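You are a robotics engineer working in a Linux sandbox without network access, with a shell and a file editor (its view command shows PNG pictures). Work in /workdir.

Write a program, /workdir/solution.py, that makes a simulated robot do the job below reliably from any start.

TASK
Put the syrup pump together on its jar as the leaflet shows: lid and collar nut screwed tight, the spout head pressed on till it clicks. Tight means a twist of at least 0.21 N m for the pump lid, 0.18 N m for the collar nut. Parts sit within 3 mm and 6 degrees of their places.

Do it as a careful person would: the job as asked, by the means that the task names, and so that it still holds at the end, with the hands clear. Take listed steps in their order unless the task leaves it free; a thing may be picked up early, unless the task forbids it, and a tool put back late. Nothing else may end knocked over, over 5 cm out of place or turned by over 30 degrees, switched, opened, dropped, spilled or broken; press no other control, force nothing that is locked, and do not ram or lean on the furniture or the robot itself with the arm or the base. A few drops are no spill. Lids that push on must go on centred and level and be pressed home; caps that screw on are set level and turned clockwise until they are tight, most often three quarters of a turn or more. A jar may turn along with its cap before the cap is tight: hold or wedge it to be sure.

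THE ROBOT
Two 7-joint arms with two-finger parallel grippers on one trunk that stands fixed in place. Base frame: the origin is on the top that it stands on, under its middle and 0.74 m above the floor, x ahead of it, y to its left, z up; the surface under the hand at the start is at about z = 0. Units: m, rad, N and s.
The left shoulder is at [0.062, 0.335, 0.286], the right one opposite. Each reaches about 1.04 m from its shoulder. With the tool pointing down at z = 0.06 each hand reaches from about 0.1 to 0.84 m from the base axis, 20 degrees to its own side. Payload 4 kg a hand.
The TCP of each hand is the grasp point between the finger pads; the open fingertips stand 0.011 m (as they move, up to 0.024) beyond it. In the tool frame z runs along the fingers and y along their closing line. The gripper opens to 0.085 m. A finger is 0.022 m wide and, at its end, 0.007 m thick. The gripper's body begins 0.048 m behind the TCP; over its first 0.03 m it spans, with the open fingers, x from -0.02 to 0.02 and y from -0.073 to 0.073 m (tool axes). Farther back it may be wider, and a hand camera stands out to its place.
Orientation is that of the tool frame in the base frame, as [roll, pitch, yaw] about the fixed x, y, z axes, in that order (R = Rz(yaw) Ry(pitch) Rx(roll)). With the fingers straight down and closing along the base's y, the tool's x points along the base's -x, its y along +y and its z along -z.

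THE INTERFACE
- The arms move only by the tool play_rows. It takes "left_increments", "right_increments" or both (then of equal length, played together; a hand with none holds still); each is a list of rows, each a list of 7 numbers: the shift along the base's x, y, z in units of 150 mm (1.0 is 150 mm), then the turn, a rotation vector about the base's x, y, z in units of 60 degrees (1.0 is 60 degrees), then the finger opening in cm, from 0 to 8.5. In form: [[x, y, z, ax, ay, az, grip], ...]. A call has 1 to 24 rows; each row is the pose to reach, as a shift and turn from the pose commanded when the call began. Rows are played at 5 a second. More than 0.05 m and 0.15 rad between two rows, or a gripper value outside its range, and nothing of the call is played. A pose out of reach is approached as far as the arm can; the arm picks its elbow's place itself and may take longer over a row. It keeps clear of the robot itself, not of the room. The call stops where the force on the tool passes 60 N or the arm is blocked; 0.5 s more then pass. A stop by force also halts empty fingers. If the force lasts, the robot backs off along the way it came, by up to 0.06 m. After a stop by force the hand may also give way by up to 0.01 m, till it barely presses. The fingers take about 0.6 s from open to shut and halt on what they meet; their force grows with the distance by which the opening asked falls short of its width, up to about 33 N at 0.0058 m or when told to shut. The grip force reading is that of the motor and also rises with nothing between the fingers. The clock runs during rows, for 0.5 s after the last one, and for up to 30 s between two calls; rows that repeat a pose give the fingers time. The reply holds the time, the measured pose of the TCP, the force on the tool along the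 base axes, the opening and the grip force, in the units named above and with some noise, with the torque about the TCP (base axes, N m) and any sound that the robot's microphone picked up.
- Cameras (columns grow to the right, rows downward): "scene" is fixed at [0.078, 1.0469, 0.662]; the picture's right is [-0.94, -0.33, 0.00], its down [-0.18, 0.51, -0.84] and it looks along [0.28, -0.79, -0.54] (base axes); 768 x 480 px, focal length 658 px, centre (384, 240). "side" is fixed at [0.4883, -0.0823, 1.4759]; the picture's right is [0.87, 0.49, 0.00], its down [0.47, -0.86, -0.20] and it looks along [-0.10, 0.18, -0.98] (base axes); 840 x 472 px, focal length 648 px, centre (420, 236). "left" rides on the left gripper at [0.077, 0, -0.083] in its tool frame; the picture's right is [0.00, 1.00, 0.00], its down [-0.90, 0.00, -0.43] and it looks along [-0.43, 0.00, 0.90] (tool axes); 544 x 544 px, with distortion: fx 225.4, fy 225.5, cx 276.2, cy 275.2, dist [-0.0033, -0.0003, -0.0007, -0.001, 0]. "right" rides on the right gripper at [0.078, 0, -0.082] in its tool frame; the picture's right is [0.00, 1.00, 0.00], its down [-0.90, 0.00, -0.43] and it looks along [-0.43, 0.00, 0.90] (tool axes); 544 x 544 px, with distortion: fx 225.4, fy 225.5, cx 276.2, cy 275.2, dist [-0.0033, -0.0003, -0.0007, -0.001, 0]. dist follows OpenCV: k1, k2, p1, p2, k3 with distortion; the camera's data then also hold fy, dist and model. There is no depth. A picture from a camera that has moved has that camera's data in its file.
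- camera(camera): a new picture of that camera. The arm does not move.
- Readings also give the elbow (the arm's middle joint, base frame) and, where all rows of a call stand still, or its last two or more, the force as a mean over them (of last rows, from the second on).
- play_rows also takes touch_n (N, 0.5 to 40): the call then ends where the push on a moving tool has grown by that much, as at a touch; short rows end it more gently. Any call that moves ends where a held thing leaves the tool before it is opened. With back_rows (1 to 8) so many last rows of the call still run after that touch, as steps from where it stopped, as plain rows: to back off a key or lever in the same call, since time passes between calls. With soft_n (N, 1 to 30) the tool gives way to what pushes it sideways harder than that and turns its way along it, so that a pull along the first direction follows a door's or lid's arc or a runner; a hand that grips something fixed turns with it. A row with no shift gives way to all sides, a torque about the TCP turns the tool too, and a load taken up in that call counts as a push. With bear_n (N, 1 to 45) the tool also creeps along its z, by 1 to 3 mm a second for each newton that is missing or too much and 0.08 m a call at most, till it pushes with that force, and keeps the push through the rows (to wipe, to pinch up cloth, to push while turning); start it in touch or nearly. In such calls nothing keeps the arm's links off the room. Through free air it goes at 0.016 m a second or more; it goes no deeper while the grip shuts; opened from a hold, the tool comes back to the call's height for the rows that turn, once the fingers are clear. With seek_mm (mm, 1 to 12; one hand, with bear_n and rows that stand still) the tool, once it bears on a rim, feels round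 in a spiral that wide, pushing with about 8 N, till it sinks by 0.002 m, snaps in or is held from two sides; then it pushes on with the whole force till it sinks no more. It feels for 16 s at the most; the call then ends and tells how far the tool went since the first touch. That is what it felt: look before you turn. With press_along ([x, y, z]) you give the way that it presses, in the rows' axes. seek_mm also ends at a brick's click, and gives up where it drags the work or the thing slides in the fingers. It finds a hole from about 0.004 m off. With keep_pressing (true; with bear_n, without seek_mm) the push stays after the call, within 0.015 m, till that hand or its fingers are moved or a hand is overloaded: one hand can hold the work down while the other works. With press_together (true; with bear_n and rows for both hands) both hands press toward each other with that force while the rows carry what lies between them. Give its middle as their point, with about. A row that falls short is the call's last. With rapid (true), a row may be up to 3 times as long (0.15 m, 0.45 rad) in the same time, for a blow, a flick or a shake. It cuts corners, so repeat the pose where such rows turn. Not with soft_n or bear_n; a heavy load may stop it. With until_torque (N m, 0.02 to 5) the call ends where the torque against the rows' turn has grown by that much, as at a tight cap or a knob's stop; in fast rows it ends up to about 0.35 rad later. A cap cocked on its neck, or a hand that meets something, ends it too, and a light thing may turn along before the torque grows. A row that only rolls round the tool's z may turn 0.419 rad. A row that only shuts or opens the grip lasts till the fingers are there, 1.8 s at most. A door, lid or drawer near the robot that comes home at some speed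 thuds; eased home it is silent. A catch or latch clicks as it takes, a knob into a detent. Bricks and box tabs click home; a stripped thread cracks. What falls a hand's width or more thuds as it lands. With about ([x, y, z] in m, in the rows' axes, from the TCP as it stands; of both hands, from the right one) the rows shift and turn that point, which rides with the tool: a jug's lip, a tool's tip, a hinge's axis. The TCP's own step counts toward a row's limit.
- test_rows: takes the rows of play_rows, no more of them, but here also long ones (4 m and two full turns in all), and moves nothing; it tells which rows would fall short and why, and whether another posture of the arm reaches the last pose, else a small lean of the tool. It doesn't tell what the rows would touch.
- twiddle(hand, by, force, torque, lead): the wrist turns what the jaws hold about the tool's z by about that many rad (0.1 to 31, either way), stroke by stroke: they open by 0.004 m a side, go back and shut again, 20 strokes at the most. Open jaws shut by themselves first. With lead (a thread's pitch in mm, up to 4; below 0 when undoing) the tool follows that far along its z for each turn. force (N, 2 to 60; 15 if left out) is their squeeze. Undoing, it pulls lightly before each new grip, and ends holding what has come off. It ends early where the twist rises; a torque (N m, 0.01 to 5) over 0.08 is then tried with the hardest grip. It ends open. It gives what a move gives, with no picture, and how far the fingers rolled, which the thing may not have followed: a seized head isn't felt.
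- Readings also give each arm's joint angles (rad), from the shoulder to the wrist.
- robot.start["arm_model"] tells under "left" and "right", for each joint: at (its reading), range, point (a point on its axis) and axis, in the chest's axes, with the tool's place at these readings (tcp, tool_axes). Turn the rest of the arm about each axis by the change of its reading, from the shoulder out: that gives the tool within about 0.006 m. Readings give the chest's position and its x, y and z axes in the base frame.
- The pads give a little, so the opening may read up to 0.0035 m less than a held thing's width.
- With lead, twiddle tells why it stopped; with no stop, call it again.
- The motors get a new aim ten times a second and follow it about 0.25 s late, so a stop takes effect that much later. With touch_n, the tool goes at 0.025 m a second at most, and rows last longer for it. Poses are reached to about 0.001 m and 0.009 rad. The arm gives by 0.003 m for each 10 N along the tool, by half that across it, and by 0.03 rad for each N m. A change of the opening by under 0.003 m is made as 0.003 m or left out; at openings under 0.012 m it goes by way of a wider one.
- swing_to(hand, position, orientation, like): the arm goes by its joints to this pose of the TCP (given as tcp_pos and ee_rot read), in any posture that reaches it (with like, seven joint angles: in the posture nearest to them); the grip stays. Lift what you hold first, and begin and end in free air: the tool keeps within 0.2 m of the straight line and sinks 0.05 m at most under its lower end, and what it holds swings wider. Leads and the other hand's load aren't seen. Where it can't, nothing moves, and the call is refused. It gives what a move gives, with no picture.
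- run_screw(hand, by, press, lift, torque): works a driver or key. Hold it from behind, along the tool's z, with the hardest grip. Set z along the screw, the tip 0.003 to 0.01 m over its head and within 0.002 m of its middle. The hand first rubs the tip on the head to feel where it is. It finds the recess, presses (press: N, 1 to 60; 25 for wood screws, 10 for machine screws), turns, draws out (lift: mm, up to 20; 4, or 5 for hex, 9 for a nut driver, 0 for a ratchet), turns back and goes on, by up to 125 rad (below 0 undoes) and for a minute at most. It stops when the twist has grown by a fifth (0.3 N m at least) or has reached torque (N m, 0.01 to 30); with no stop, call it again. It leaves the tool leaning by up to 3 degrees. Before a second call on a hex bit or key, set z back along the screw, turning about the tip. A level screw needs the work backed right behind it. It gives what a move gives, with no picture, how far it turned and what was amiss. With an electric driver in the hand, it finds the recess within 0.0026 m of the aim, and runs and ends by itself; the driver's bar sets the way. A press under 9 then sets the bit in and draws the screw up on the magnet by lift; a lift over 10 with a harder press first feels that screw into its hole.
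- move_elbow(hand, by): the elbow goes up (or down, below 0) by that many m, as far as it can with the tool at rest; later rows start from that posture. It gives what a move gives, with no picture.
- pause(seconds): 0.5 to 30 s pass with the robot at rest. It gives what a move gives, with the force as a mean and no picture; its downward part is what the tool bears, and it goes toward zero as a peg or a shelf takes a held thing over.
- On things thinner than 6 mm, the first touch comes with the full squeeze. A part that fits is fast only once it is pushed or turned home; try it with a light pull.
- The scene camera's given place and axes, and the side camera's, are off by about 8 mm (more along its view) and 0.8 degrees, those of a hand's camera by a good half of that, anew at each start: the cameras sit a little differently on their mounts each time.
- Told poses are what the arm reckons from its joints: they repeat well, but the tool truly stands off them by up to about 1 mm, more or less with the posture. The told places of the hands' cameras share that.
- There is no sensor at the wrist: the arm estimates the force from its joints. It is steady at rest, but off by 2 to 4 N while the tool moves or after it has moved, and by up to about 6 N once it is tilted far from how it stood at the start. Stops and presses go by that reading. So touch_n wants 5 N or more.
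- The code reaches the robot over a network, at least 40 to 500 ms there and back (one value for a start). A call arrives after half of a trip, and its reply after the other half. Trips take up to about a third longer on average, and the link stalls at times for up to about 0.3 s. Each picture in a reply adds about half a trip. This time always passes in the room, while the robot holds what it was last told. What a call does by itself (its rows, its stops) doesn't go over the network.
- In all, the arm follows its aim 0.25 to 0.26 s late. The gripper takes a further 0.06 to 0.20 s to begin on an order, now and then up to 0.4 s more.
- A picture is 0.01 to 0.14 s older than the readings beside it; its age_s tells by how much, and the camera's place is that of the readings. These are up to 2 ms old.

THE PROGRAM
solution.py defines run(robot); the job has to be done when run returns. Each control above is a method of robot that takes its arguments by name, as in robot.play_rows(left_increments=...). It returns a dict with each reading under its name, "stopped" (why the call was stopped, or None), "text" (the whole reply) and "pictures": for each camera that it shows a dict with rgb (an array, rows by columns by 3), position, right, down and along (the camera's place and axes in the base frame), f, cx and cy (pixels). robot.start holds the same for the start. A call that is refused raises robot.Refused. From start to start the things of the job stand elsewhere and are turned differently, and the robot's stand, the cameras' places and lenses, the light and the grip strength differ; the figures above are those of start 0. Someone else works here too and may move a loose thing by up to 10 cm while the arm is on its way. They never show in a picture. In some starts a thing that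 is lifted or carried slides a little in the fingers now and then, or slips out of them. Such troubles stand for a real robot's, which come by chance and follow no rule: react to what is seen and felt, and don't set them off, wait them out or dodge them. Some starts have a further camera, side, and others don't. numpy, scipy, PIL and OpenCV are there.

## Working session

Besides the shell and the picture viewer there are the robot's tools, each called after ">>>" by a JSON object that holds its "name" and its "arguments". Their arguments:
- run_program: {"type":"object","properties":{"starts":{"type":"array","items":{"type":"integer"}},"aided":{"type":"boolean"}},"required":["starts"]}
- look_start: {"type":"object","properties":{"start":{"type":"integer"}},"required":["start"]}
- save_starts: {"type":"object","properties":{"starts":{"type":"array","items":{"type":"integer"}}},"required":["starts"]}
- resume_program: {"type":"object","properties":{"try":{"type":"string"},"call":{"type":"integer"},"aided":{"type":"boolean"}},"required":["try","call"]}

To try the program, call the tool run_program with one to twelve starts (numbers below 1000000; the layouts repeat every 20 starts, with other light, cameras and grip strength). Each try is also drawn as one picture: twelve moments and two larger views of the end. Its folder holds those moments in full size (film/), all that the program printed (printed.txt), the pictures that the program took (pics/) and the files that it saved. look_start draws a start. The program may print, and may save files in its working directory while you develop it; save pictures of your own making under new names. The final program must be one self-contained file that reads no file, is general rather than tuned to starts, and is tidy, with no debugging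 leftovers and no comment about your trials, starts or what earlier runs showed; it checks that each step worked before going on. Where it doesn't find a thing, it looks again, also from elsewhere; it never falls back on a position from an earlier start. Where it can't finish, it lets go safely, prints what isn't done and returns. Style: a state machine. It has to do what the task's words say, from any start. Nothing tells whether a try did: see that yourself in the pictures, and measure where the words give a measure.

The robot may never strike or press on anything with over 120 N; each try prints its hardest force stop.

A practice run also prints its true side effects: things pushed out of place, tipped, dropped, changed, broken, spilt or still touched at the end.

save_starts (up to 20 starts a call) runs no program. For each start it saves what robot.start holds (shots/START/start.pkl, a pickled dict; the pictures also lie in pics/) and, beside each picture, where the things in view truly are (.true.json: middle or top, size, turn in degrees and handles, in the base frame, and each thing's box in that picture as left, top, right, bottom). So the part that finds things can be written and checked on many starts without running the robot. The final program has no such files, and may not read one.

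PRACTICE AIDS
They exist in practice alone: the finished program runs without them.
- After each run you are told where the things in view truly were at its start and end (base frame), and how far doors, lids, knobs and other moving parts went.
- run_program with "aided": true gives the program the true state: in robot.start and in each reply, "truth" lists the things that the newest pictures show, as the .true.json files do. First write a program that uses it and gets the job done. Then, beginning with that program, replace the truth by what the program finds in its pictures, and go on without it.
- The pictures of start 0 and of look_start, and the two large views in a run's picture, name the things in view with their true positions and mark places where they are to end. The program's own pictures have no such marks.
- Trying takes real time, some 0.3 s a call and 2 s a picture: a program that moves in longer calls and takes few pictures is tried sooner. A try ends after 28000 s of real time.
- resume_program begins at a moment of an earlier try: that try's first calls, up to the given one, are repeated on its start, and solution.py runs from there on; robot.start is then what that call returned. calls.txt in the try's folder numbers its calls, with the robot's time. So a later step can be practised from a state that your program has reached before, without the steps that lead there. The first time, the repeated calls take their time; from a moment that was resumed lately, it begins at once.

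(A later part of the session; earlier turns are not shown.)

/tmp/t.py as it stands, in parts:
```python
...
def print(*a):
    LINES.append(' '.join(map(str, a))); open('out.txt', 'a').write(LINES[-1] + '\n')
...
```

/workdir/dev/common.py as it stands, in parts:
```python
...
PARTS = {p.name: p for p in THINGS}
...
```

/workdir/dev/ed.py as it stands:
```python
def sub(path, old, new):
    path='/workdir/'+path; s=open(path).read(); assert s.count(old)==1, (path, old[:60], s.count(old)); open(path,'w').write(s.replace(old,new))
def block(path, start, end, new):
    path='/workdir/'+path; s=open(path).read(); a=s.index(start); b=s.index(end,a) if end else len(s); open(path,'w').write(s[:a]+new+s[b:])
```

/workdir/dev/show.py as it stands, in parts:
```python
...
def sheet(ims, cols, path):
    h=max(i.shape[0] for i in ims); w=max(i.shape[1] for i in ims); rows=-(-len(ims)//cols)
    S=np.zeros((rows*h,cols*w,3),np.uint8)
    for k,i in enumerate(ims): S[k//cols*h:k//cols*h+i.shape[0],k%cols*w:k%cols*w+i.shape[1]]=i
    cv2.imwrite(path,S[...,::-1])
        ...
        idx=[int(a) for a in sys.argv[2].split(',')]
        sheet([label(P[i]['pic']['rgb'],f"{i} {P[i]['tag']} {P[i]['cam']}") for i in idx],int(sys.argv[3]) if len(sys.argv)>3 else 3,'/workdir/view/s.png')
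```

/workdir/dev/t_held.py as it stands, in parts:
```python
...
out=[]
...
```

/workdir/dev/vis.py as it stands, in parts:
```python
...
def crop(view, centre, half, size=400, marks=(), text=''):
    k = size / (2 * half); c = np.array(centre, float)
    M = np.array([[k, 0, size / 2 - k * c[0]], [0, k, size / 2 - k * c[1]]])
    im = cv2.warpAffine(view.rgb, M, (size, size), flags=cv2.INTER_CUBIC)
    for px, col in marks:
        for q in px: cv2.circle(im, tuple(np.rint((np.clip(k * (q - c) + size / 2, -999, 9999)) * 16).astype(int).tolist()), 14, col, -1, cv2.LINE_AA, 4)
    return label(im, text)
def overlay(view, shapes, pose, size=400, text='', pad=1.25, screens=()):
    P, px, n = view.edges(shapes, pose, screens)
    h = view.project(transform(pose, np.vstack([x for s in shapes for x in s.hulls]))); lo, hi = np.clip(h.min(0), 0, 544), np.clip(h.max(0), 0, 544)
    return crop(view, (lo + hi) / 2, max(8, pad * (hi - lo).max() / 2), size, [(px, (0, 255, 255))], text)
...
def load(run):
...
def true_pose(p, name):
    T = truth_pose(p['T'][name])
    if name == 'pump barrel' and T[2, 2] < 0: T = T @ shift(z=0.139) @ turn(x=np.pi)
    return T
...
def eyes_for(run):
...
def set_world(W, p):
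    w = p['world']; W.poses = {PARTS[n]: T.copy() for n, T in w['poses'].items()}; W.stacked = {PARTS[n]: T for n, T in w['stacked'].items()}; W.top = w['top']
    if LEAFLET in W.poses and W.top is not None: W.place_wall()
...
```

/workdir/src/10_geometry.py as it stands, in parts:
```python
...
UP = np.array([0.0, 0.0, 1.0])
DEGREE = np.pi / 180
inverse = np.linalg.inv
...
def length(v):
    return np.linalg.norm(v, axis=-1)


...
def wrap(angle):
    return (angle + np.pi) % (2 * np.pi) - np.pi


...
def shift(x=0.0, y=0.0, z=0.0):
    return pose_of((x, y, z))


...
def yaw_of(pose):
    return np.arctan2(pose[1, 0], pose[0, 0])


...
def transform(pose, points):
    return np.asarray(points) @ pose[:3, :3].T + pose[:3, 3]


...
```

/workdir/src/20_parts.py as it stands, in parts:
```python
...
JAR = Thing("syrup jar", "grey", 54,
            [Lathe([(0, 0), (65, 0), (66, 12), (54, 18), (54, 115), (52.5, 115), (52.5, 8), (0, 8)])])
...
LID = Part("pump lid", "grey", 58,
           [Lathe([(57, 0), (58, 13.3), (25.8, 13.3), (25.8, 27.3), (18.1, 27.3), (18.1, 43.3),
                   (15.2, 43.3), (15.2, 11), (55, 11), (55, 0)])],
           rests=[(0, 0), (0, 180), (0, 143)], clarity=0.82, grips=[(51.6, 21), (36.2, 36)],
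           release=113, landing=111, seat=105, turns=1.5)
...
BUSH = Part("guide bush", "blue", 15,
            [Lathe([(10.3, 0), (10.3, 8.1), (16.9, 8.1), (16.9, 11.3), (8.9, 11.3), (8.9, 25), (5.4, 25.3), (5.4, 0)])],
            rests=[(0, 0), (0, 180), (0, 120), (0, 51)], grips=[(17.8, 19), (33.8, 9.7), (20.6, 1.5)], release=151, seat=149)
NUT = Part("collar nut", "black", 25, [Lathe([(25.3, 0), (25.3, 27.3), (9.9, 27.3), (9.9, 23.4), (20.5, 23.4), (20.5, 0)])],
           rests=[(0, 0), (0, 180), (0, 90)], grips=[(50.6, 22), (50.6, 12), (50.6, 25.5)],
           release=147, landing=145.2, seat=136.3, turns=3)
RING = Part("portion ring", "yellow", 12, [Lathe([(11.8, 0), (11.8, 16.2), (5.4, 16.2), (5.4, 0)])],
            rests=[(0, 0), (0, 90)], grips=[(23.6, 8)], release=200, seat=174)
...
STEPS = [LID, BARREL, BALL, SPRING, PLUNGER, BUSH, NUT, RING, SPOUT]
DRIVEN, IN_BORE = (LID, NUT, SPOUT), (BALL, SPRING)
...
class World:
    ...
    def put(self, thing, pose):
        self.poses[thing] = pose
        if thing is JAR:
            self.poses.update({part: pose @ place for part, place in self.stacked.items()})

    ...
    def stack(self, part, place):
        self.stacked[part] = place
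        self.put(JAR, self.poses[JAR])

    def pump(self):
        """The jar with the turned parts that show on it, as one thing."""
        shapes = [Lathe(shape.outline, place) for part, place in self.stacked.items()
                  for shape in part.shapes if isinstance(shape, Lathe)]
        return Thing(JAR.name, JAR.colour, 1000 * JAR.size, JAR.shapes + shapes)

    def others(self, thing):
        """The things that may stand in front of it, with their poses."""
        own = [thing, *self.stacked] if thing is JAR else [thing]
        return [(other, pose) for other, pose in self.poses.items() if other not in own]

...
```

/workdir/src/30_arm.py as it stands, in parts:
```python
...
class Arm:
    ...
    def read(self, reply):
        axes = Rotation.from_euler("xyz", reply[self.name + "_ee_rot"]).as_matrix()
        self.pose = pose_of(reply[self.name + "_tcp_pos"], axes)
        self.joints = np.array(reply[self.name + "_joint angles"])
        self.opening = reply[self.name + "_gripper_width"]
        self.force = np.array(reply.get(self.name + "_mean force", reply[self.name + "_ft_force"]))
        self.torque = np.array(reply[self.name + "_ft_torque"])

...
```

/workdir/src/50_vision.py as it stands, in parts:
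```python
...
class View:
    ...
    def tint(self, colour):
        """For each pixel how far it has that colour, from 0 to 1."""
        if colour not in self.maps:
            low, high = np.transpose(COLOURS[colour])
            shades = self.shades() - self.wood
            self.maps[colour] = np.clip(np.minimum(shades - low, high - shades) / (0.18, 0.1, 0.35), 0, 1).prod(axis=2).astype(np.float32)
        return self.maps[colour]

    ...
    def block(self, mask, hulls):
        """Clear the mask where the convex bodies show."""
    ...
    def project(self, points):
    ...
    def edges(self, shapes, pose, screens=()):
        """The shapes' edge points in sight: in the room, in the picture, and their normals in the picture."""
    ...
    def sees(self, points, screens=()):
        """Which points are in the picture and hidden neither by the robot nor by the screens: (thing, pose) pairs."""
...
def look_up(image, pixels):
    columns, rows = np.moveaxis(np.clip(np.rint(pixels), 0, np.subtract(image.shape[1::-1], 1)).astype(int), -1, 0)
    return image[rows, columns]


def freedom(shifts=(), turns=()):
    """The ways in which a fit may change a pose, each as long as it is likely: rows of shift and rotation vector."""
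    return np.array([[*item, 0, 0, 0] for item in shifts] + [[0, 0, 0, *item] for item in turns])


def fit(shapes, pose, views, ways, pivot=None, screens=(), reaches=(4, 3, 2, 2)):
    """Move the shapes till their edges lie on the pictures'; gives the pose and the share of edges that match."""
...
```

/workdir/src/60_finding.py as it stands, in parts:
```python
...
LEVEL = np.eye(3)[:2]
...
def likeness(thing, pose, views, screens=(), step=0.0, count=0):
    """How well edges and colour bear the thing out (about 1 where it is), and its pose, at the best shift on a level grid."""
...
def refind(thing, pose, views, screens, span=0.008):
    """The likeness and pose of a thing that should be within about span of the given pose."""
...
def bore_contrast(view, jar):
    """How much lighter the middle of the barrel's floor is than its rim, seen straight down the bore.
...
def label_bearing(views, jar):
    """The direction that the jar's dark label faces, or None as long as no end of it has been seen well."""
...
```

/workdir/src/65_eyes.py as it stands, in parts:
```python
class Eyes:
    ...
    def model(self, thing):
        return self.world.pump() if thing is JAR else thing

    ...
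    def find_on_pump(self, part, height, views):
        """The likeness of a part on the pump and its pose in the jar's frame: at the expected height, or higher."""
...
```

```bash
cd /workdir && export OMP_NUM_THREADS=1 && python3 /tmp/e.py && cat > dev/t_label.py <<'E'
exec(open('/workdir/dev/vis.py').read())
for run in sys.argv[1:]:
    P, eyes, look = eyes_for(run); W = eyes.world
    for p in P:
        if not p['tag'].startswith(('read_label', 'survey spout')) or 'syrup jar' not in p['T']: continue
        set_world(W, p); U = true_pose(p, 'syrup jar')
        if JAR not in W.poses: continue
        v = look(p); s, T = eyes.refind(JAR, [v])
        rel = wrap(yaw_of(U) - np.pi/2 - np.arctan2(*(v.eye - U[:3,3])[1::-1])) / DEGREE
        b = label_bearing([v], T if p['tag'].startswith('read') else W.poses[JAR])
        far = []
        if p['tag'].startswith('read'):
            for d in ((0.025,0),(0,-0.025),(-0.05,0.04)):
                far.append(refind(W.pump(), shift(*d) @ W.poses[JAR], [v], W.others(JAR))[0])
        print(run, p['i'], p['tag'][:6], f"w {p['w']:.3f} dist {length((v.eye-U[:3,3])[:2]):.2f} z {v.eye[2]:.2f} score {s:.2f} off {1000*length((T-U)[:2,3]):.1f} rel {rel:5.0f}", 'None' if b is None else f'ERR {wrap(b + np.pi/2 - yaw_of(U))/DEGREE:.1f}', np.array(far), flush=True)
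E
(python3 dev/t_label.py 013_start6{1,2,3,4,5,6} > /tmp/o1 2>&1 &  python3 dev/t_label.py 013_start6{7,8,9} 013_start7{0,2} > /tmp/o2 2>&1; wait); cat /tmp/o1 /tmp/o2 | grep read_l; cat /tmp/o1 /tmp/o2 | grep survey | grep -c None;  cat /tmp/o1 /tmp/o2 | grep survey | grep ERR | awk '{print $7,$9,$15,$17}' | tr '\n' '|'; echo; cat /tmp/o1 /tmp/o2 | grep survey | grep None | awk '$15>-90 && $15<90 {print $7,$9,$15}' | tr '\n' '|'
```

```text
013_start61 57 read_l w 0.033 dist 0.23 z 0.22 score 0.53 off 2.4 rel   154 None [0.28 0.23 0.06]
013_start61 66 read_l w 0.085 dist 0.23 z 0.22 score 0.57 off 1.7 rel   154 None [0.24 0.18 0.04]
013_start61 75 read_l w 0.085 dist 0.23 z 0.22 score 0.59 off 1.7 rel   154 None [0.22 0.16 0.04]
013_start61 84 read_l w 0.085 dist 0.23 z 0.22 score 0.58 off 1.5 rel   154 None [0.23 0.17 0.05]
013_start62 54 read_l w 0.034 dist 0.23 z 0.22 score 0.19 off 0.7 rel    97 None [-0.01 -0.03 -0.14]
013_start62 63 read_l w 0.085 dist 0.22 z 0.22 score 0.41 off 0.6 rel    97 None [ 0.14  0.01 -0.1 ]
013_start62 72 read_l w 0.085 dist 0.23 z 0.22 score 0.41 off 0.5 rel    97 None [ 0.14  0.01 -0.11]
013_start63 86 read_l w 0.085 dist 0.23 z 0.23 score 0.51 off 1.1 rel   -81 ERR -1.0 [ 0.21  0.09 -0.02]
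013_start63 95 read_l w 0.085 dist 0.23 z 0.23 score 0.54 off 0.4 rel   -81 ERR -2.0 [ 0.2   0.09 -0.01]
013_start63 104 read_l w 0.085 dist 0.23 z 0.23 score 0.53 off 0.5 rel   -81 ERR -2.0 [0.21 0.1  0.01]
013_start64 58 read_l w 0.034 dist 0.22 z 0.22 score 0.24 off 0.4 rel   -12 None [ 0.05 -0.03 -0.25]
013_start64 67 read_l w 0.085 dist 0.22 z 0.23 score 0.45 off 0.2 rel   -12 ERR 1.0 [ 0.21 -0.01 -0.23]
013_start64 76 read_l w 0.085 dist 0.22 z 0.22 score 0.43 off 0.3 rel   -12 ERR 1.0 [ 0.22 -0.03 -0.25]
013_start65 54 read_l w 0.034 dist 0.22 z 0.22 score 0.26 off 1.7 rel   114 None [ 0.01  0.04 -0.08]
013_start65 63 read_l w 0.085 dist 0.22 z 0.22 score 0.41 off 1.8 rel   114 None [ 0.15  0.07 -0.12]
013_start65 72 read_l w 0.085 dist 0.22 z 0.22 score 0.42 off 1.7 rel   114 None [ 0.14  0.06 -0.13]
013_start66 66 read_l w 0.034 dist 0.21 z 0.29 score 0.55 off 0.5 rel  -169 None [0.31 0.2  0.2 ]
013_start66 75 read_l w 0.085 dist 0.21 z 0.30 score 0.64 off 0.6 rel  -170 None [0.32 0.21 0.18]
013_start66 76 read_l w 0.085 dist 0.21 z 0.28 score 0.66 off 1.5 rel    10 ERR -1.0 [0.26 0.19 0.03]
013_start66 77 read_l w 0.085 dist 0.23 z 0.22 score 0.45 off 2.2 rel   100 None [ 0.08  0.17 -0.06]
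013_start66 86 read_l w 0.085 dist 0.21 z 0.30 score 0.64 off 0.5 rel  -170 None [0.33 0.19 0.17]
013_start66 87 read_l w 0.085 dist 0.21 z 0.28 score 0.64 off 1.7 rel    10 ERR -1.0 [0.28 0.19 0.02]
013_start67 54 read_l w 0.034 dist 0.23 z 0.23 score 0.19 off 1.1 rel  -135 None [-0.01  0.03 -0.11]
013_start67 63 read_l w 0.085 dist 0.23 z 0.23 score 0.41 off 0.4 rel  -134 None [ 0.14  0.03 -0.17]
013_start67 72 read_l w 0.085 dist 0.23 z 0.23 score 0.39 off 0.6 rel  -135 None [ 0.1   0.04 -0.16]
013_start67 81 read_l w 0.085 dist 0.23 z 0.23 score 0.38 off 0.7 rel  -134 None [ 0.1   0.07 -0.17]
013_start68 65 read_l w 0.033 dist 0.23 z 0.23 score 0.37 off 0.7 rel  -176 None [ 0.02  0.1  -0.07]
013_start68 74 read_l w 0.085 dist 0.23 z 0.23 score 0.43 off 1.1 rel  -175 None [ 0.18  0.05 -0.09]
013_start68 83 read_l w 0.085 dist 0.23 z 0.23 score 0.42 off 1.2 rel  -176 None [ 0.18  0.07 -0.07]
013_start69 55 read_l w 0.034 dist 0.23 z 0.23 score 0.26 off 0.9 rel   179 None [-0.05  0.01 -0.12]
013_start69 64 read_l w 0.085 dist 0.23 z 0.23 score 0.45 off 0.8 rel   179 None [ 0.15  0.02 -0.16]
013_start69 73 read_l w 0.085 dist 0.23 z 0.23 score 0.45 off 0.8 rel   179 None [ 0.14  0.03 -0.16]
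013_start69 82 read_l w 0.085 dist 0.23 z 0.23 score 0.45 off 0.7 rel   179 None [ 0.16  0.01 -0.17]
013_start70 67 read_l w 0.034 dist 0.20 z 0.29 score 0.68 off 1.0 rel    19 None [0.32 0.34 0.39]
013_start70 68 read_l w 0.034 dist 0.20 z 0.29 score 0.55 off 1.3 rel   165 None [ 0.22  0.15 -0.09]
013_start70 77 read_l w 0.085 dist 0.20 z 0.29 score 0.83 off 1.3 rel    19 ERR 0.0 [0.39 0.27 0.46]
013_start72 73 read_l w 0.061 dist 0.23 z 0.22 score 0.54 off 0.6 rel   -10 ERR 1.0 [ 0.21  0.08 -0.04]
013_start72 82 read_l w 0.085 dist 0.23 z 0.22 score 0.53 off 0.5 rel   -10 ERR 1.0 [ 0.19  0.14 -0.03]
013_start72 91 read_l w 0.085 dist 0.23 z 0.22 score 0.56 off 0.4 rel   -10 ERR 1.0 [ 0.24  0.16 -0.02]
013_start72 100 read_l w 0.085 dist 0.23 z 0.22 score 0.54 off 0.7 rel   -10 ERR 1.0 [0.21 0.15 0.  ]
160
0.37 0.45 -95 -1.0|0.37 0.45 -95 -1.0|0.19 0.44 27 1.0|0.37 0.45 -95 0.0|0.29 0.45 -37 -1.0|0.32 0.45 -28 1.0|0.29 0.45 -37 -1.0|0.31 0.45 -24 1.0|0.24 0.45 -0 1.0|0.22 0.45 -50 -3.0|0.29 0.45 -37 -1.0|0.31 0.45 -24 1.0|0.24 0.45 -0 1.0|0.22 0.45 -50 -2.0|0.24 0.44 70 1.0|0.24 0.44 52 -1.0|0.23 0.45 70 2.0|0.24 0.45 52 0.0|0.23 0.45 70 2.0|0.24 0.45 52 0.0|0.24 0.44 51 1.0|0.31 0.44 47 2.0|0.36 0.45 28 3.0|0.17 0.45 33 1.0|0.25 0.45 -76 -3.0|0.21 0.45 -50 -1.0|0.38 0.45 -53 -1.0|0.31 0.45 -79 -3.0|0.24 0.45 51 0.0|0.31 0.44 47 2.0|0.36 0.44 28 2.0|0.17 0.44 33 1.0|0.25 0.45 -76 -2.0|0.21 0.45 -50 0.0|0.38 0.45 -53 0.0|0.31 0.45 -78 -2.0|0.24 0.44 51 1.0|0.31 0.44 48 1.0|0.36 0.45 28 2.0|0.17 0.45 33 0.0|0.25 0.45 -76 -2.0|0.33 0.45 -74 -2.0|0.38 0.45 -53 0.0|0.19 0.45 -56 0.0|0.30 0.45 85 0.0|0.21 0.45 54 0.0|0.22 0.44 61 -1.0|0.30 0.45 85 1.0|0.22 0.45 61 0.0|0.30 0.45 85 1.0|0.31 0.46 -63 -2.0|0.36 0.45 -73 -2.0|0.22 0.46 -61 -2.0|0.31 0.45 -63 -1.0|0.36 0.45 -73 -1.0|0.43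 0.44 -49 2.0|0.49 0.44 -54 0.0|0.49 0.44 -69 -1.0|0.43 0.44 -48 1.0|0.49 0.44 -54 0.0|0.49 0.44 -69 -1.0|0.43 0.44 -48 1.0|0.49 0.44 -54 0.0|0.48 0.44 -69 -2.0|0.26 0.45 -87 -3.0|0.26 0.45 -87 -2.0|0.26 0.45 -87 -2.0|0.33 0.45 -72 -2.0|0.37 0.45 -82 -1.0|0.23 0.45 -67 -1.0|0.33 0.45 -72 -1.0|0.37 0.45 -82 -1.0|0.23 0.45 -67 -1.0|0.21 0.44 65 1.0|0.33 0.45 -72 -1.0|0.37 0.45 -82 -2.0|0.23 0.45 -67 0.0|0.21 0.44 65 0.0|0.50 0.44 94 1.0|0.47 0.44 78 0.0|
0.16 0.44 8|0.17 0.44 35|0.12 0.44 87|0.12 0.44 -32|0.16 0.44 8|0.09 0.44 -34|0.12 0.44 87|0.16 0.44 8|0.17 0.44 35|0.12 0.44 87|0.12 0.44 -32|0.19 0.45 -45|0.24 0.45 -0|0.14 0.44 22|0.14 0.45 22|0.14 0.45 22|0.15 0.44 60|0.15 0.45 60|0.15 0.44 60|0.16 0.44 67|0.20 0.44 87|0.08 0.44 42|0.22 0.46 -61|0.16 0.44 67|0.20 0.44 87|0.08 0.44 41|0.33 0.44 -52|0.11 0.45 -86|0.33 0.44 -52|0.09 0.45 -72|0.33 0.44 -52|0.09 0.45 -72|0.16 0.44 54|0.20 0.44 73|0.09 0.44 28|0.16 0.44 53|0.07 0.44 40|0.16 0.44 54|0.07 0.44 41|0.10 0.45 -7|0.12 0.44 76|0.12 0.44 76|0.12 0.44 76|
```

```bash
cd /workdir && export OMP_NUM_THREADS=1 && grep -h "on pump" runs/013_*/out.txt | awk '{n=$3" "$4; a[n]=a[n]" "$5} END{for(k in a) print k, a[k]}' | sort; echo; grep -h "bore " runs/013_*/out.txt | grep -v "^#" | awk '{printf "%s ", $2}'; echo; for r in runs/013_*; do awk -v r=$r '/^#[0-9]/{tag=$3" "$4" "$5} /refind/ && $4<0.72 && tag !~ /read_label/ {print r, tag, $0}' $r/out.txt; done | cut -c10-150; cat > /tmp/l2.py <<'E'
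exec(open('/workdir/dev/vis.py').read())
ims=[]
for n in (71,66,62):
    run=f'013_start{n}'
    P, eyes, look = eyes_for(run); W=eyes.world
    Q=[p for p in P if p['tag'].startswith('check guide')]
    for p in Q[:3]:
        set_world(W,p); v=look(p); W.put(JAR, eyes.refind(JAR,[v])[1])
        s,place=eyes.find_on_pump(BUSH,BUSH.seat,[v])
        c=v.project(transform(W.poses[JAR],UP*0.16))
        ims.append(crop(v,c,45,330,text=f'{n} {s:.2f}'))
        ims.append(overlay(v,BUSH.shapes,W.poses[JAR]@place,330,screens=W.others(BUSH),pad=1.6))
sheet(ims,4,'view/s.png')
E
python3 /tmp/l2.py
```

```text
collar nut  0.87 0.87 0.88 0.85 0.85 0.89 1.01 0.74 1.03 0.97 0.89 0.83 0.89 0.85 0.24 0.97 0.94 0.93 0.86 0.95 0.81 0.91 0.90
guide bush  0.72 0.74 0.83 0.71 0.76 0.75 0.74 0.80 0.79 0.79 0.84 0.57 0.60 0.51 0.53 0.57 0.57 0.58 0.71
portion ring  1.07 0.76 0.17 0.83 0.95 0.91 1.01 0.94 0.94 0.96 1.04 0.96 0.92 0.21 0.93 0.93
pump barrel  0.98 0.90 0.93 0.84 1.02 1.04 0.78 0.91 0.90 0.91 0.99 1.05
pump lid  0.21 1.06 0.90 0.20 1.13 0.97 0.21 1.16 1.00 0.22 1.08 1.00 0.23 1.10 0.97 0.24 1.07 1.00 0.22 1.10 0.98 0.22 1.11 1.01 0.26 1.18 0.97 0.23 1.18 0.96 0.21 1.01 0.89 0.26 0.19 0.22 1.15 1.02
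pump plunger  0.76 0.87 0.15 0.15 0.66 0.94 0.91 0.78 0.95 0.87 1.01 0.97 0.90 0.86
spout head  0.07 0.06 1.05 0.99

1.09 0.27 1.03 0.26 0.71 0.27 1.77 0.31 1.73 0.23 1.36 0.24 1.62 0.23 1.13 0.23 1.10 0.37 1.22 0.19 1.83 0.17 1.62 0.28 
start61 align pump barrel       refind syrup jar 0.68 err [-1.9  1.2 -0.7] 0.0deg
start61 align pump barrel       refind syrup jar 0.67 err [-1.6  1.4 -0.7] 0.0deg
start62 align pump barrel       refind syrup jar 0.65 err [ 1.  -0.5 -0.7] 0.0deg
start62 check pump barrel       refind syrup jar 0.70 err [ 0.9 -0.1 -0.5] 0.0deg
start63 approach portion ring       refind portion ring 0.53 err [-14.9  77.1   0.2] 0.0deg
start66 align pump barrel       refind syrup jar 0.27 err [ 0.   1.  -0.8] 0.0deg
start66 align pump barrel       refind syrup jar 0.63 err [-0.6  1.2 -0.9] 0.0deg
start67 align pump barrel       refind syrup jar 0.60 err [-0.6  0.3 -0.6] 0.0deg
start67 check pump barrel       refind syrup jar 0.64 err [ 0.1  0.8 -0.5] 0.0deg
start68 approach collar nut       refind collar nut 0.56 err [ 7.5 86.2 -0.5] 0.0deg
start70 align portion ring       refind syrup jar 0.62 err [ 1.1  0.9 -0.1] 0.0deg
start70 check portion ring       refind syrup jar 0.67 err [ 1.1  0.8 -0.2] 0.0deg
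start71 align pump barrel       refind syrup jar 0.64 err [-0.1  1.  -0.7] 0.0deg
start71 align pump barrel       refind syrup jar 0.70 err [-0.1  1.2 -0.6] 0.0deg
start71 align pump barrel       refind syrup jar 0.67 err [ 0.3  1.2 -0.6] 0.0deg
start71 align pump barrel       refind syrup jar 0.71 err [-0.   1.1 -0.5] 0.0deg
start71 check pump barrel       refind syrup jar 0.65 err [-1.1  2.3 -0.2] 0.0deg
start72 approach pump lid       refind pump lid 0.08 err [-59.9  34.8  -0.6] 0.0deg
```

View /workdir/view/s.png

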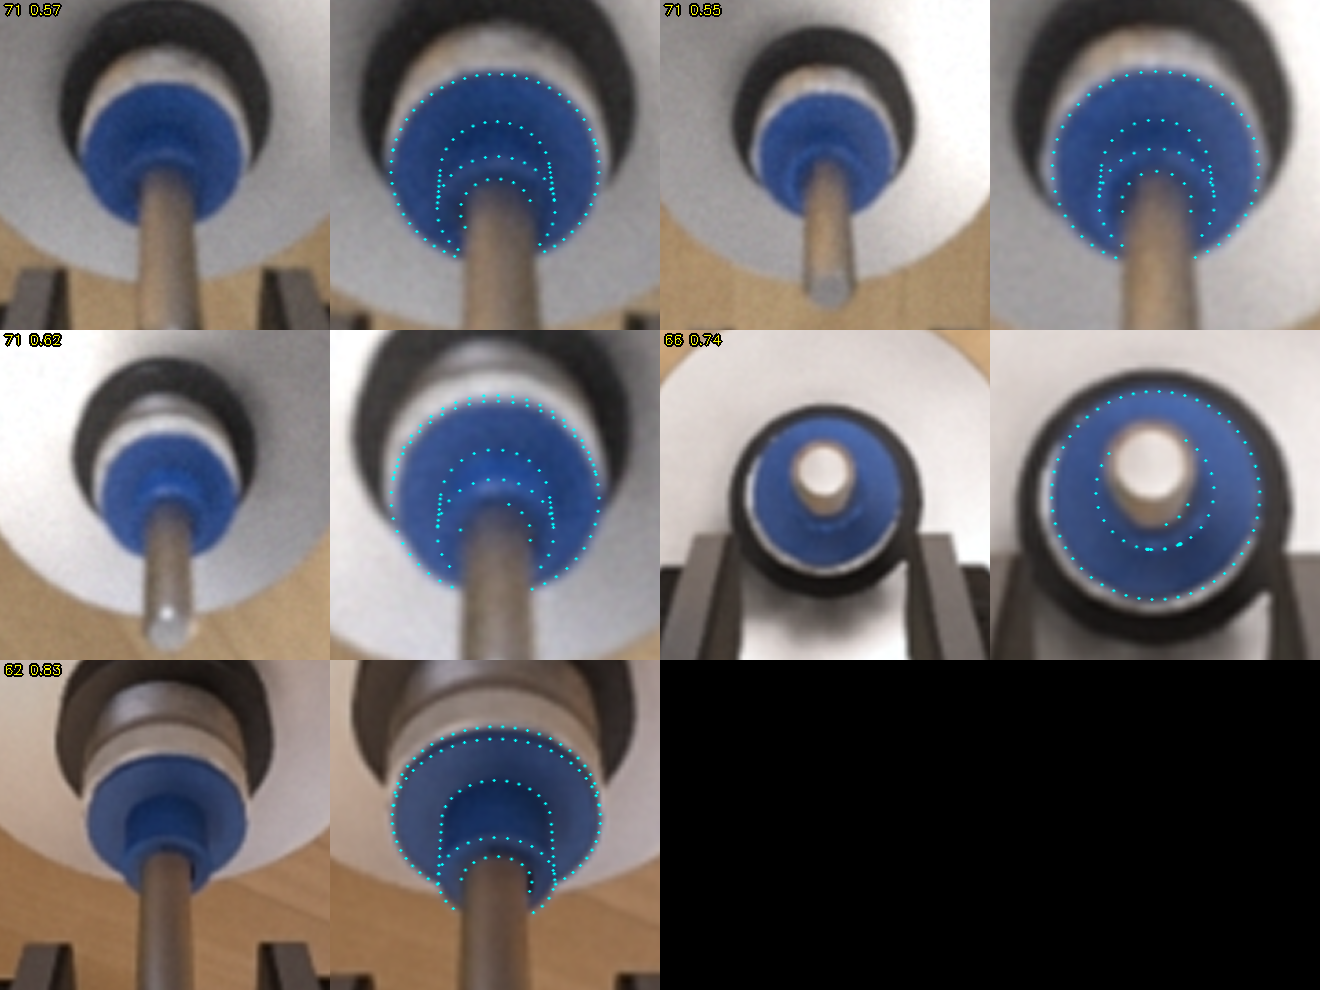

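```bash
cd /workdir && export OMP_NUM_THREADS=1 && cat > /tmp/l3.py <<'E'
exec(open('/workdir/dev/vis.py').read())
ims=[]
for n,tag,th,k in ((63,'approach portion',RING,0),(68,'approach collar',NUT,0),(66,'align pump barrel',JAR,0),(67,'align pump barrel',JAR,0),(70,'align portion',JAR,0),(62,'align pump barrel',JAR,0)):
    run=f'013_start{n}'
    P, eyes, look = eyes_for(run); W=eyes.world
    p=[p for p in P if p['tag'].startswith(tag)][k]
    set_world(W,p); v=look(p); s,T=eyes.refind(th,[v])
    ims.append(crop(v,(272,272),272,330,text=f'{n} {s:.2f}'))
    ims.append(overlay(v,eyes.model(th).shapes,T,330,screens=W.others(th),pad=1.6))
for n in (63,61):
    P, eyes, look = eyes_for(f'013_start{n}'); W=eyes.world
    for p in [p for p in P if p['tag'].startswith('check_bore')][:2]:
        set_world(W,p); v=look(p); s,T=eyes.refind(JAR,[v])
        ims.append(crop(v,v.project(transform(T,UP*0.09)),22,330,text=f'{n} {p["tag"]} {bore_contrast(v,T):.2f}'))
sheet(ims,4,'view/s.png')
E
python3 /tmp/l3.py
```

```text
(no output)
```

View /workdir/view/s.png

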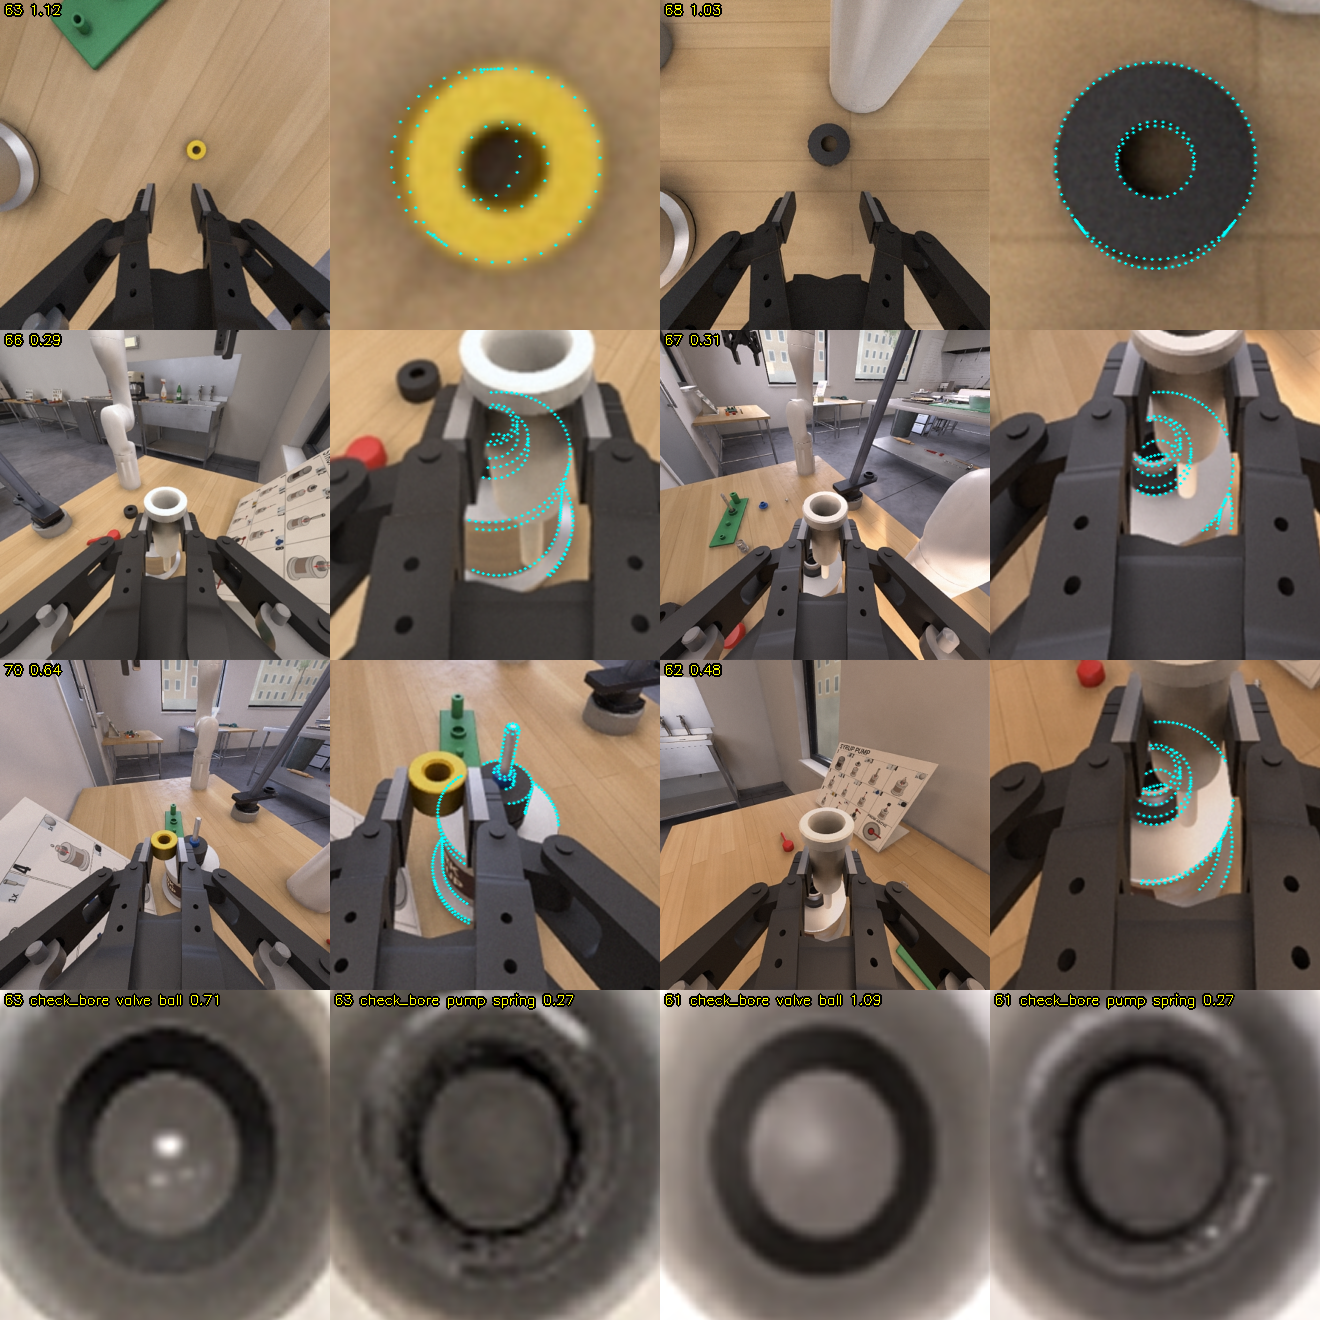

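```bash
cd /workdir && export OMP_NUM_THREADS=1 && cat > dev/t_confirm.py <<'E'
exec(open('/workdir/dev/vis.py').read())
import copy
rows=[]
for run in sys.argv[2:]:
    P, eyes, look = eyes_for(run); W = eyes.world
    for p in P:
        st, _, name = p['tag'].partition(' ')
        if st not in ('align','check','check_bore','approach') or 'world' not in p: continue
        part = PARTS[name]; set_world(W, p)
        thing = part if st=='approach' and part not in W.stacked else JAR
        if thing not in W.poses or thing.name not in p['T']: continue
        v = look(p); ins = p['world']['inside']
        if ins is not None and st=='align': v.block(v.free, [transform(v.tool @ ins, h) for h in part.hulls])
        U = true_pose(p, thing.name); T0 = W.poses[thing]
        off = length(transform(U, thing.centre) - transform(T0, thing.centre))
        model = eyes.model(thing); scr = W.others(thing)
        for d in ((0,0),(0.03,0.0),(-0.04,0.05)) if thing is JAR else ((0,0),(-0.04,0.05)):
            s, T = refind(model, shift(*d) @ T0, [v], scr)
            n = len(v.edges(model.shapes, T, scr)[0])
            m = fit(model.shapes, T, [v], freedom([*0.0002*np.eye(3)]), None, scr, (2,))[1]
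            sb = s
            if thing is JAR and len(model.shapes) > 1:
                m2 = copy.copy(model); m2.skin = model.shapes[1].skin; sb = likeness(m2, T, [v], scr)[0]
            rows.append((run, p['i'], st, name, thing.name, d != (0,0) or off > 0.012, n, s, sb, m))
    pickle.dump(rows, open(sys.argv[1], 'wb'))
E
time (python3 dev/t_confirm.py /tmp/c1.pkl 013_start6{1,2,3,4,5,6} & python3 dev/t_confirm.py /tmp/c2.pkl 013_start6{7,8,9} 013_start7{0,1,2}; wait)
cat > /tmp/c.py <<'E'
import pickle, numpy as np
np.set_printoptions(precision=2, suppress=True, linewidth=200)
R=pickle.load(open('/tmp/c1.pkl','rb'))+pickle.load(open('/tmp/c2.pkl','rb'))
for th in sorted({r[4] for r in R}):
    for ab in (False,True):
        Q=np.array([r[6:] for r in R if r[4]==th and r[5]==ab])
        if not len(Q): continue
        pc=(0,3,10,50) if not ab else (50,90,97,100)
        print(f'{th:13s} absent {ab!s:5} N {len(Q)}', 'n',np.percentile(Q[:,0],(0,3,10,50)), *[f'{k} {np.percentile(Q[:,i+1],pc)}' for i,k in enumerate(('s','sb','m'))])
for r in R:
    if not r[5] and r[8]<0.62: print(r[:5], r[6], np.array(r[7:]))
E
python3 /tmp/c.py
```

```text
collar nut    absent False N 23 n [157.  157.  159.2 181. ] s [0.83 0.85 0.87 0.98] sb [0.83 0.85 0.87 0.98] m [0.5  0.5  0.5  0.56]
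collar nut    absent True  N 25 n [ 68.   102.56 121.8  175.  ] s [0.   0.01 0.02 0.04] sb [0.   0.01 0.02 0.04] m [0.04 0.05 0.05 0.06]
guide bush    absent False N 24 n [  0.    75.21 117.5  143.  ] s [0.   0.63 0.93 1.02] sb [0.   0.63 0.93 1.02] m [0.   0.31 0.49 0.55]
guide bush    absent True  N 24 n [  0.     6.21  36.   138.5 ] s [0.01 0.03 0.03 0.04] sb [0.01 0.03 0.03 0.04] m [0.03 0.07 0.08 0.09]
portion ring  absent False N 25 n [82.   82.72 86.4  93.  ] s [0.95 0.97 1.   1.09] sb [0.95 0.97 1.   1.09] m [0.44 0.47 0.51 0.62]
portion ring  absent True  N 27 n [57.   60.12 65.4  86.  ] s [0.01 0.04 0.07 0.12] sb [0.01 0.04 0.07 0.12] m [0.04 0.06 0.09 0.17]
pump barrel   absent False N 26 n [240.   243.75 247.5  270.  ] s [0.91 0.94 0.97 1.08] sb [0.91 0.94 0.97 1.08] m [0.58 0.58 0.61 0.64]
pump barrel   absent True  N 34 n [ 70.   112.57 128.6  232.  ] s [0.01 0.78 1.18 1.21] sb [0.01 0.78 1.18 1.21] m [0.05 0.47 0.7  0.72]
pump lid      absent False N 26 n [351.  352.5 354.5 380. ] s [0.96 0.97 0.98 1.04] sb [0.96 0.97 0.98 1.04] m [0.62 0.62 0.63 0.72]
pump lid      absent True  N 28 n [223.   229.48 270.8  345.  ] s [0.08 0.12 0.13 0.14] sb [0.08 0.12 0.13 0.14] m [0.04 0.05 0.05 0.05]
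pump plunger  absent False N 24 n [100.   100.69 106.6  113.  ] s [0.81 0.87 0.9  1.04] sb [0.81 0.87 0.9  1.04] m [0.34 0.35 0.38 0.42]
pump plunger  absent True  N 36 n [  5.    11.15  76.5  120.  ] s [0.12 1.48 1.59 1.67] sb [0.12 1.48 1.59 1.67] m [0.08 0.48 0.55 0.57]
pump spring   absent False N 24 n [160.   160.69 165.8  188.  ] s [0.88 0.88 0.93 1.13] sb [0.88 0.88 0.93 1.13] m [0.23 0.24 0.25 0.33]
pump spring   absent True  N 24 n [  0.    0.    0.  175.5] s [0.01 0.07 0.13 0.19] sb [0.01 0.07 0.13 0.19] m [0.02 0.05 0.09 0.12]
spout head    absent False N 4 n [203.   203.99 206.3  222.5 ] s [1.   1.01 1.01 1.04] sb [1.   1.01 1.01 1.04] m [0.5  0.51 0.52 0.58]
spout head    absent True  N 4 n [117.   119.79 126.3  159.  ] s [0.02 0.04 0.05 0.05] sb [0.02 0.04 0.05 0.05] m [0.04 0.07 0.08 0.08]
syrup jar     absent False N 368 n [  0.    44.01 117.8  364.5 ] s [0.   0.46 0.78 1.07] sb [0.   0.55 0.81 1.07] m [0.   0.38 0.48 0.58]
syrup jar     absent True  N 736 n [  1.    39.05 106.   349.5 ] s [0.28 0.44 0.5  0.85] sb [0.22 0.4  0.51 0.85] m [0.06 0.11 0.13 0.35]
valve ball    absent False N 24 n [42. 42. 42. 45.] s [1.01 1.02 1.03 1.14] sb [1.01 1.02 1.03 1.14] m [0.17 0.18 0.2  0.27]
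valve ball    absent True  N 24 n [ 0.  0.  0. 39.] s [0.02 0.05 0.06 0.07] sb [0.02 0.05 0.06 0.07] m [0.04 0.06 0.08 0.11]
('013_start61', 11, 'align', 'pump lid', 'syrup jar') 119 [0.45 0.45 0.41]
('013_start62', 11, 'align', 'pump lid', 'syrup jar') 0 [0. 0. 0.]
('013_start62', 37, 'approach', 'guide bush', 'guide bush') 0 [0. 0. 0.]
('013_start63', 11, 'align', 'pump lid', 'syrup jar') 8 [0.58 0.58 0.35]
('013_start64', 11, 'align', 'pump lid', 'syrup jar') 22 [0.25 0.25 0.27]
('013_start65', 11, 'align', 'pump lid', 'syrup jar') 37 [0.55 0.55 0.31]
('013_start66', 11, 'align', 'pump lid', 'syrup jar') 43 [0.34 0.34 0.23]
('013_start67', 11, 'align', 'pump lid', 'syrup jar') 36 [0.35 0.35 0.18]
('013_start68', 11, 'align', 'pump lid', 'syrup jar') 14 [0.46 0.46 0.29]
('013_start69', 11, 'align', 'pump lid', 'syrup jar') 29 [0.15 0.15 0.25]
('013_start70', 11, 'align', 'pump lid', 'syrup jar') 22 [0.29 0.29 0.17]
('013_start70', 65, 'align', 'portion ring', 'syrup jar') 115 [0.45 0.44 0.43]
('013_start71', 16, 'align', 'pump lid', 'syrup jar') 49 [0.01 0.01 0.11]
('013_start72', 30, 'align', 'pump lid', 'syrup jar') 0 [0. 0. 0.]
real	1m9.721s
user	2m11.633s
sys	0m2.219s
```

```bash
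cd /workdir && export OMP_NUM_THREADS=1 && cat > dev/t_onpump2.py <<'E'
exec(open('/workdir/dev/vis.py').read())
rows=[]
for run in sys.argv[2:]:
    P, eyes, look = eyes_for(run); W = eyes.world
    for p in P:
        if not p['tag'].startswith(('after ', 'check ', 'check_bore')) or 'syrup jar' not in p['T'] or 'pump lid' not in p['T']: continue
        part = PARTS[p['tag'].partition(' ')[2]]
        jar = true_pose(p, 'syrup jar'); W.poses = {JAR: jar}; W.stacked = {}
        i = STEPS.index(part); lid = true_pose(p, 'pump lid'); off = lid[2,3]-LID.seat
        if length((lid-jar)[:2,3])>0.004: continue
        if part not in IN_BORE and (part.name not in p['T'] or length((true_pose(p, part.name)-jar)[:2,3])>0.005): continue
        for q in STEPS[:i+1]:
            W.stack(q, shift(z=true_pose(p, q.name)[2,3] if q.name in p['T'] and q not in IN_BORE else q.seat+off))
        v = look(p)
        if i>0: W.put(JAR, eyes.refind(JAR,[v])[1])
        for q, present in ((part, 1), *[(n,0) for n in STEPS[i+1:i+2]]):
            if q in IN_BORE: continue
            h = W.stacked[q][2,3] if present else q.landing+off
            if not present: W.stack(q, shift(z=h))
            J, scr = W.poses[JAR], W.others(q); ways = freedom([*0.0007 * LEVEL, 0.002 * UP], [*0.03 * LEVEL, 0.06 * UP]); out=[]
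            for rise in (0, 0.004, 0.008, 0.013, 0.02, 0.03, 0.045, 0.06):
                T, m = fit(q.shapes, J @ shift(z=h + rise), [v], ways, None, scr, (4, 4, 3, 2, 2))
                sk = transform(T, q.skin); sk = sk[v.sees(sk, scr)]
                out.append((m, look_up(v.tint(q.colour), v.project(sk)).mean() if len(sk) else np.nan, 1000*((inverse(J)@T)[2,3]-h)))
            rows.append((run, p['i'], q.name, present, np.array(out)))
    pickle.dump(rows, open(sys.argv[1], 'wb'))
E
time (python3 dev/t_onpump2.py /tmp/c1.pkl 013_start6{1,2,3,4,5,6} 010_start4{1,2,3,4,5} 009_start20 012_start60 & python3 dev/t_onpump2.py /tmp/c2.pkl 013_start6{7,8,9} 013_start7{0,1,2} 010_start4{7,9} 010_start5{0,1,6} 009_start3{4,9} 012_start64; wait)
cat > /tmp/c.py <<'E'
import pickle, numpy as np
np.set_printoptions(precision=2, suppress=True, linewidth=200)
R=pickle.load(open('/tmp/c1.pkl','rb'))+pickle.load(open('/tmp/c2.pkl','rb'))
for th in sorted({r[2] for r in R}):
    for pr in (1,0):
        Q=np.array([r[4] for r in R if r[2]==th and r[3]==pr])
        if not len(Q): continue
        pc=(0,5,50) if pr else (50,95,100)
        raised=np.where(np.abs(Q[:,:,2])>3,Q[:,:,0],0).max(axis=1)
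        print(f'{th:13s} present {pr} N {len(Q)} m0', np.percentile(Q[:,0,0],pc), 'tint0', np.nanpercentile(Q[:,0,1],pc), 'raised m', np.percentile(raised,(50,95,100)), 'raised-m0', np.percentile(raised-Q[:,0,0],(50,95,100)))
E
python3 /tmp/c.py
```

```text
collar nut    present 1 N 30 m0 [0.46 0.51 0.56] tint0 [0.42 0.71 0.93] raised m [0.27 0.39 0.4 ] raised-m0 [-0.3  -0.14 -0.12]
collar nut    present 0 N 25 m0 [0.14 0.18 0.25] tint0 [0.2  0.34 0.53] raised m [0.12 0.19 0.22] raised-m0 [-0.02  0.09  0.15]
guide bush    present 1 N 25 m0 [0.28 0.34 0.48] tint0 [0.83 0.84 0.93] raised m [0.15 0.5  0.5 ] raised-m0 [-0.32 -0.03  0.22]
guide bush    present 0 N 22 m0 [0.2  0.29 0.3 ] tint0 [0. 0. 0.] raised m [0.14 0.45 0.48] raised-m0 [-0.03  0.18  0.2 ]
portion ring  present 1 N 21 m0 [0.25 0.52 0.61] tint0 [0.32 0.56 0.94] raised m [0.6  0.74 0.74] raised-m0 [-0.    0.06  0.07]
portion ring  present 0 N 30 m0 [0.11 0.15 0.15] tint0 [0. 0. 0.] raised m [0.13 0.22 0.26] raised-m0 [0.01 0.11 0.22]
pump barrel   present 1 N 89 m0 [0.45 0.52 0.61] tint0 [0.24 0.25 0.63] raised m [0.31 0.41 0.44] raised-m0 [-0.32 -0.2  -0.03]
pump barrel   present 0 N 40 m0 [0.22 0.28 0.29] tint0 [0.17 0.3  0.35] raised m [0.14 0.23 0.25] raised-m0 [-0.04  0.01  0.02]
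pump lid      present 1 N 40 m0 [0.55 0.56 0.63] tint0 [0.96 0.98 1.  ] raised m [0.22 0.32 0.33] raised-m0 [-0.4  -0.36 -0.35]
pump plunger  present 1 N 22 m0 [0.41 0.45 0.57] tint0 [0.41 0.47 0.57] raised m [0.51 0.61 0.62] raised-m0 [-0.01  0.02  0.03]
pump plunger  present 0 N 23 m0 [0.23 0.37 0.45] tint0 [0.86 0.95 1.  ] raised m [0.23 0.47 0.49] raised-m0 [0.05 0.13 0.27]
spout head    present 1 N 7 m0 [0.6  0.6  0.63] tint0 [0.74 0.78 0.9 ] raised m [0.21 0.54 0.57] raised-m0 [-0.43 -0.1  -0.08]
spout head    present 0 N 21 m0 [0.06 0.11 0.13] tint0 [0.   0.   0.05] raised m [0.09 0.14 0.14] raised-m0 [0.01 0.05 0.08]
real	0m43.164s
user	1m18.250s
sys	0m2.670s
```

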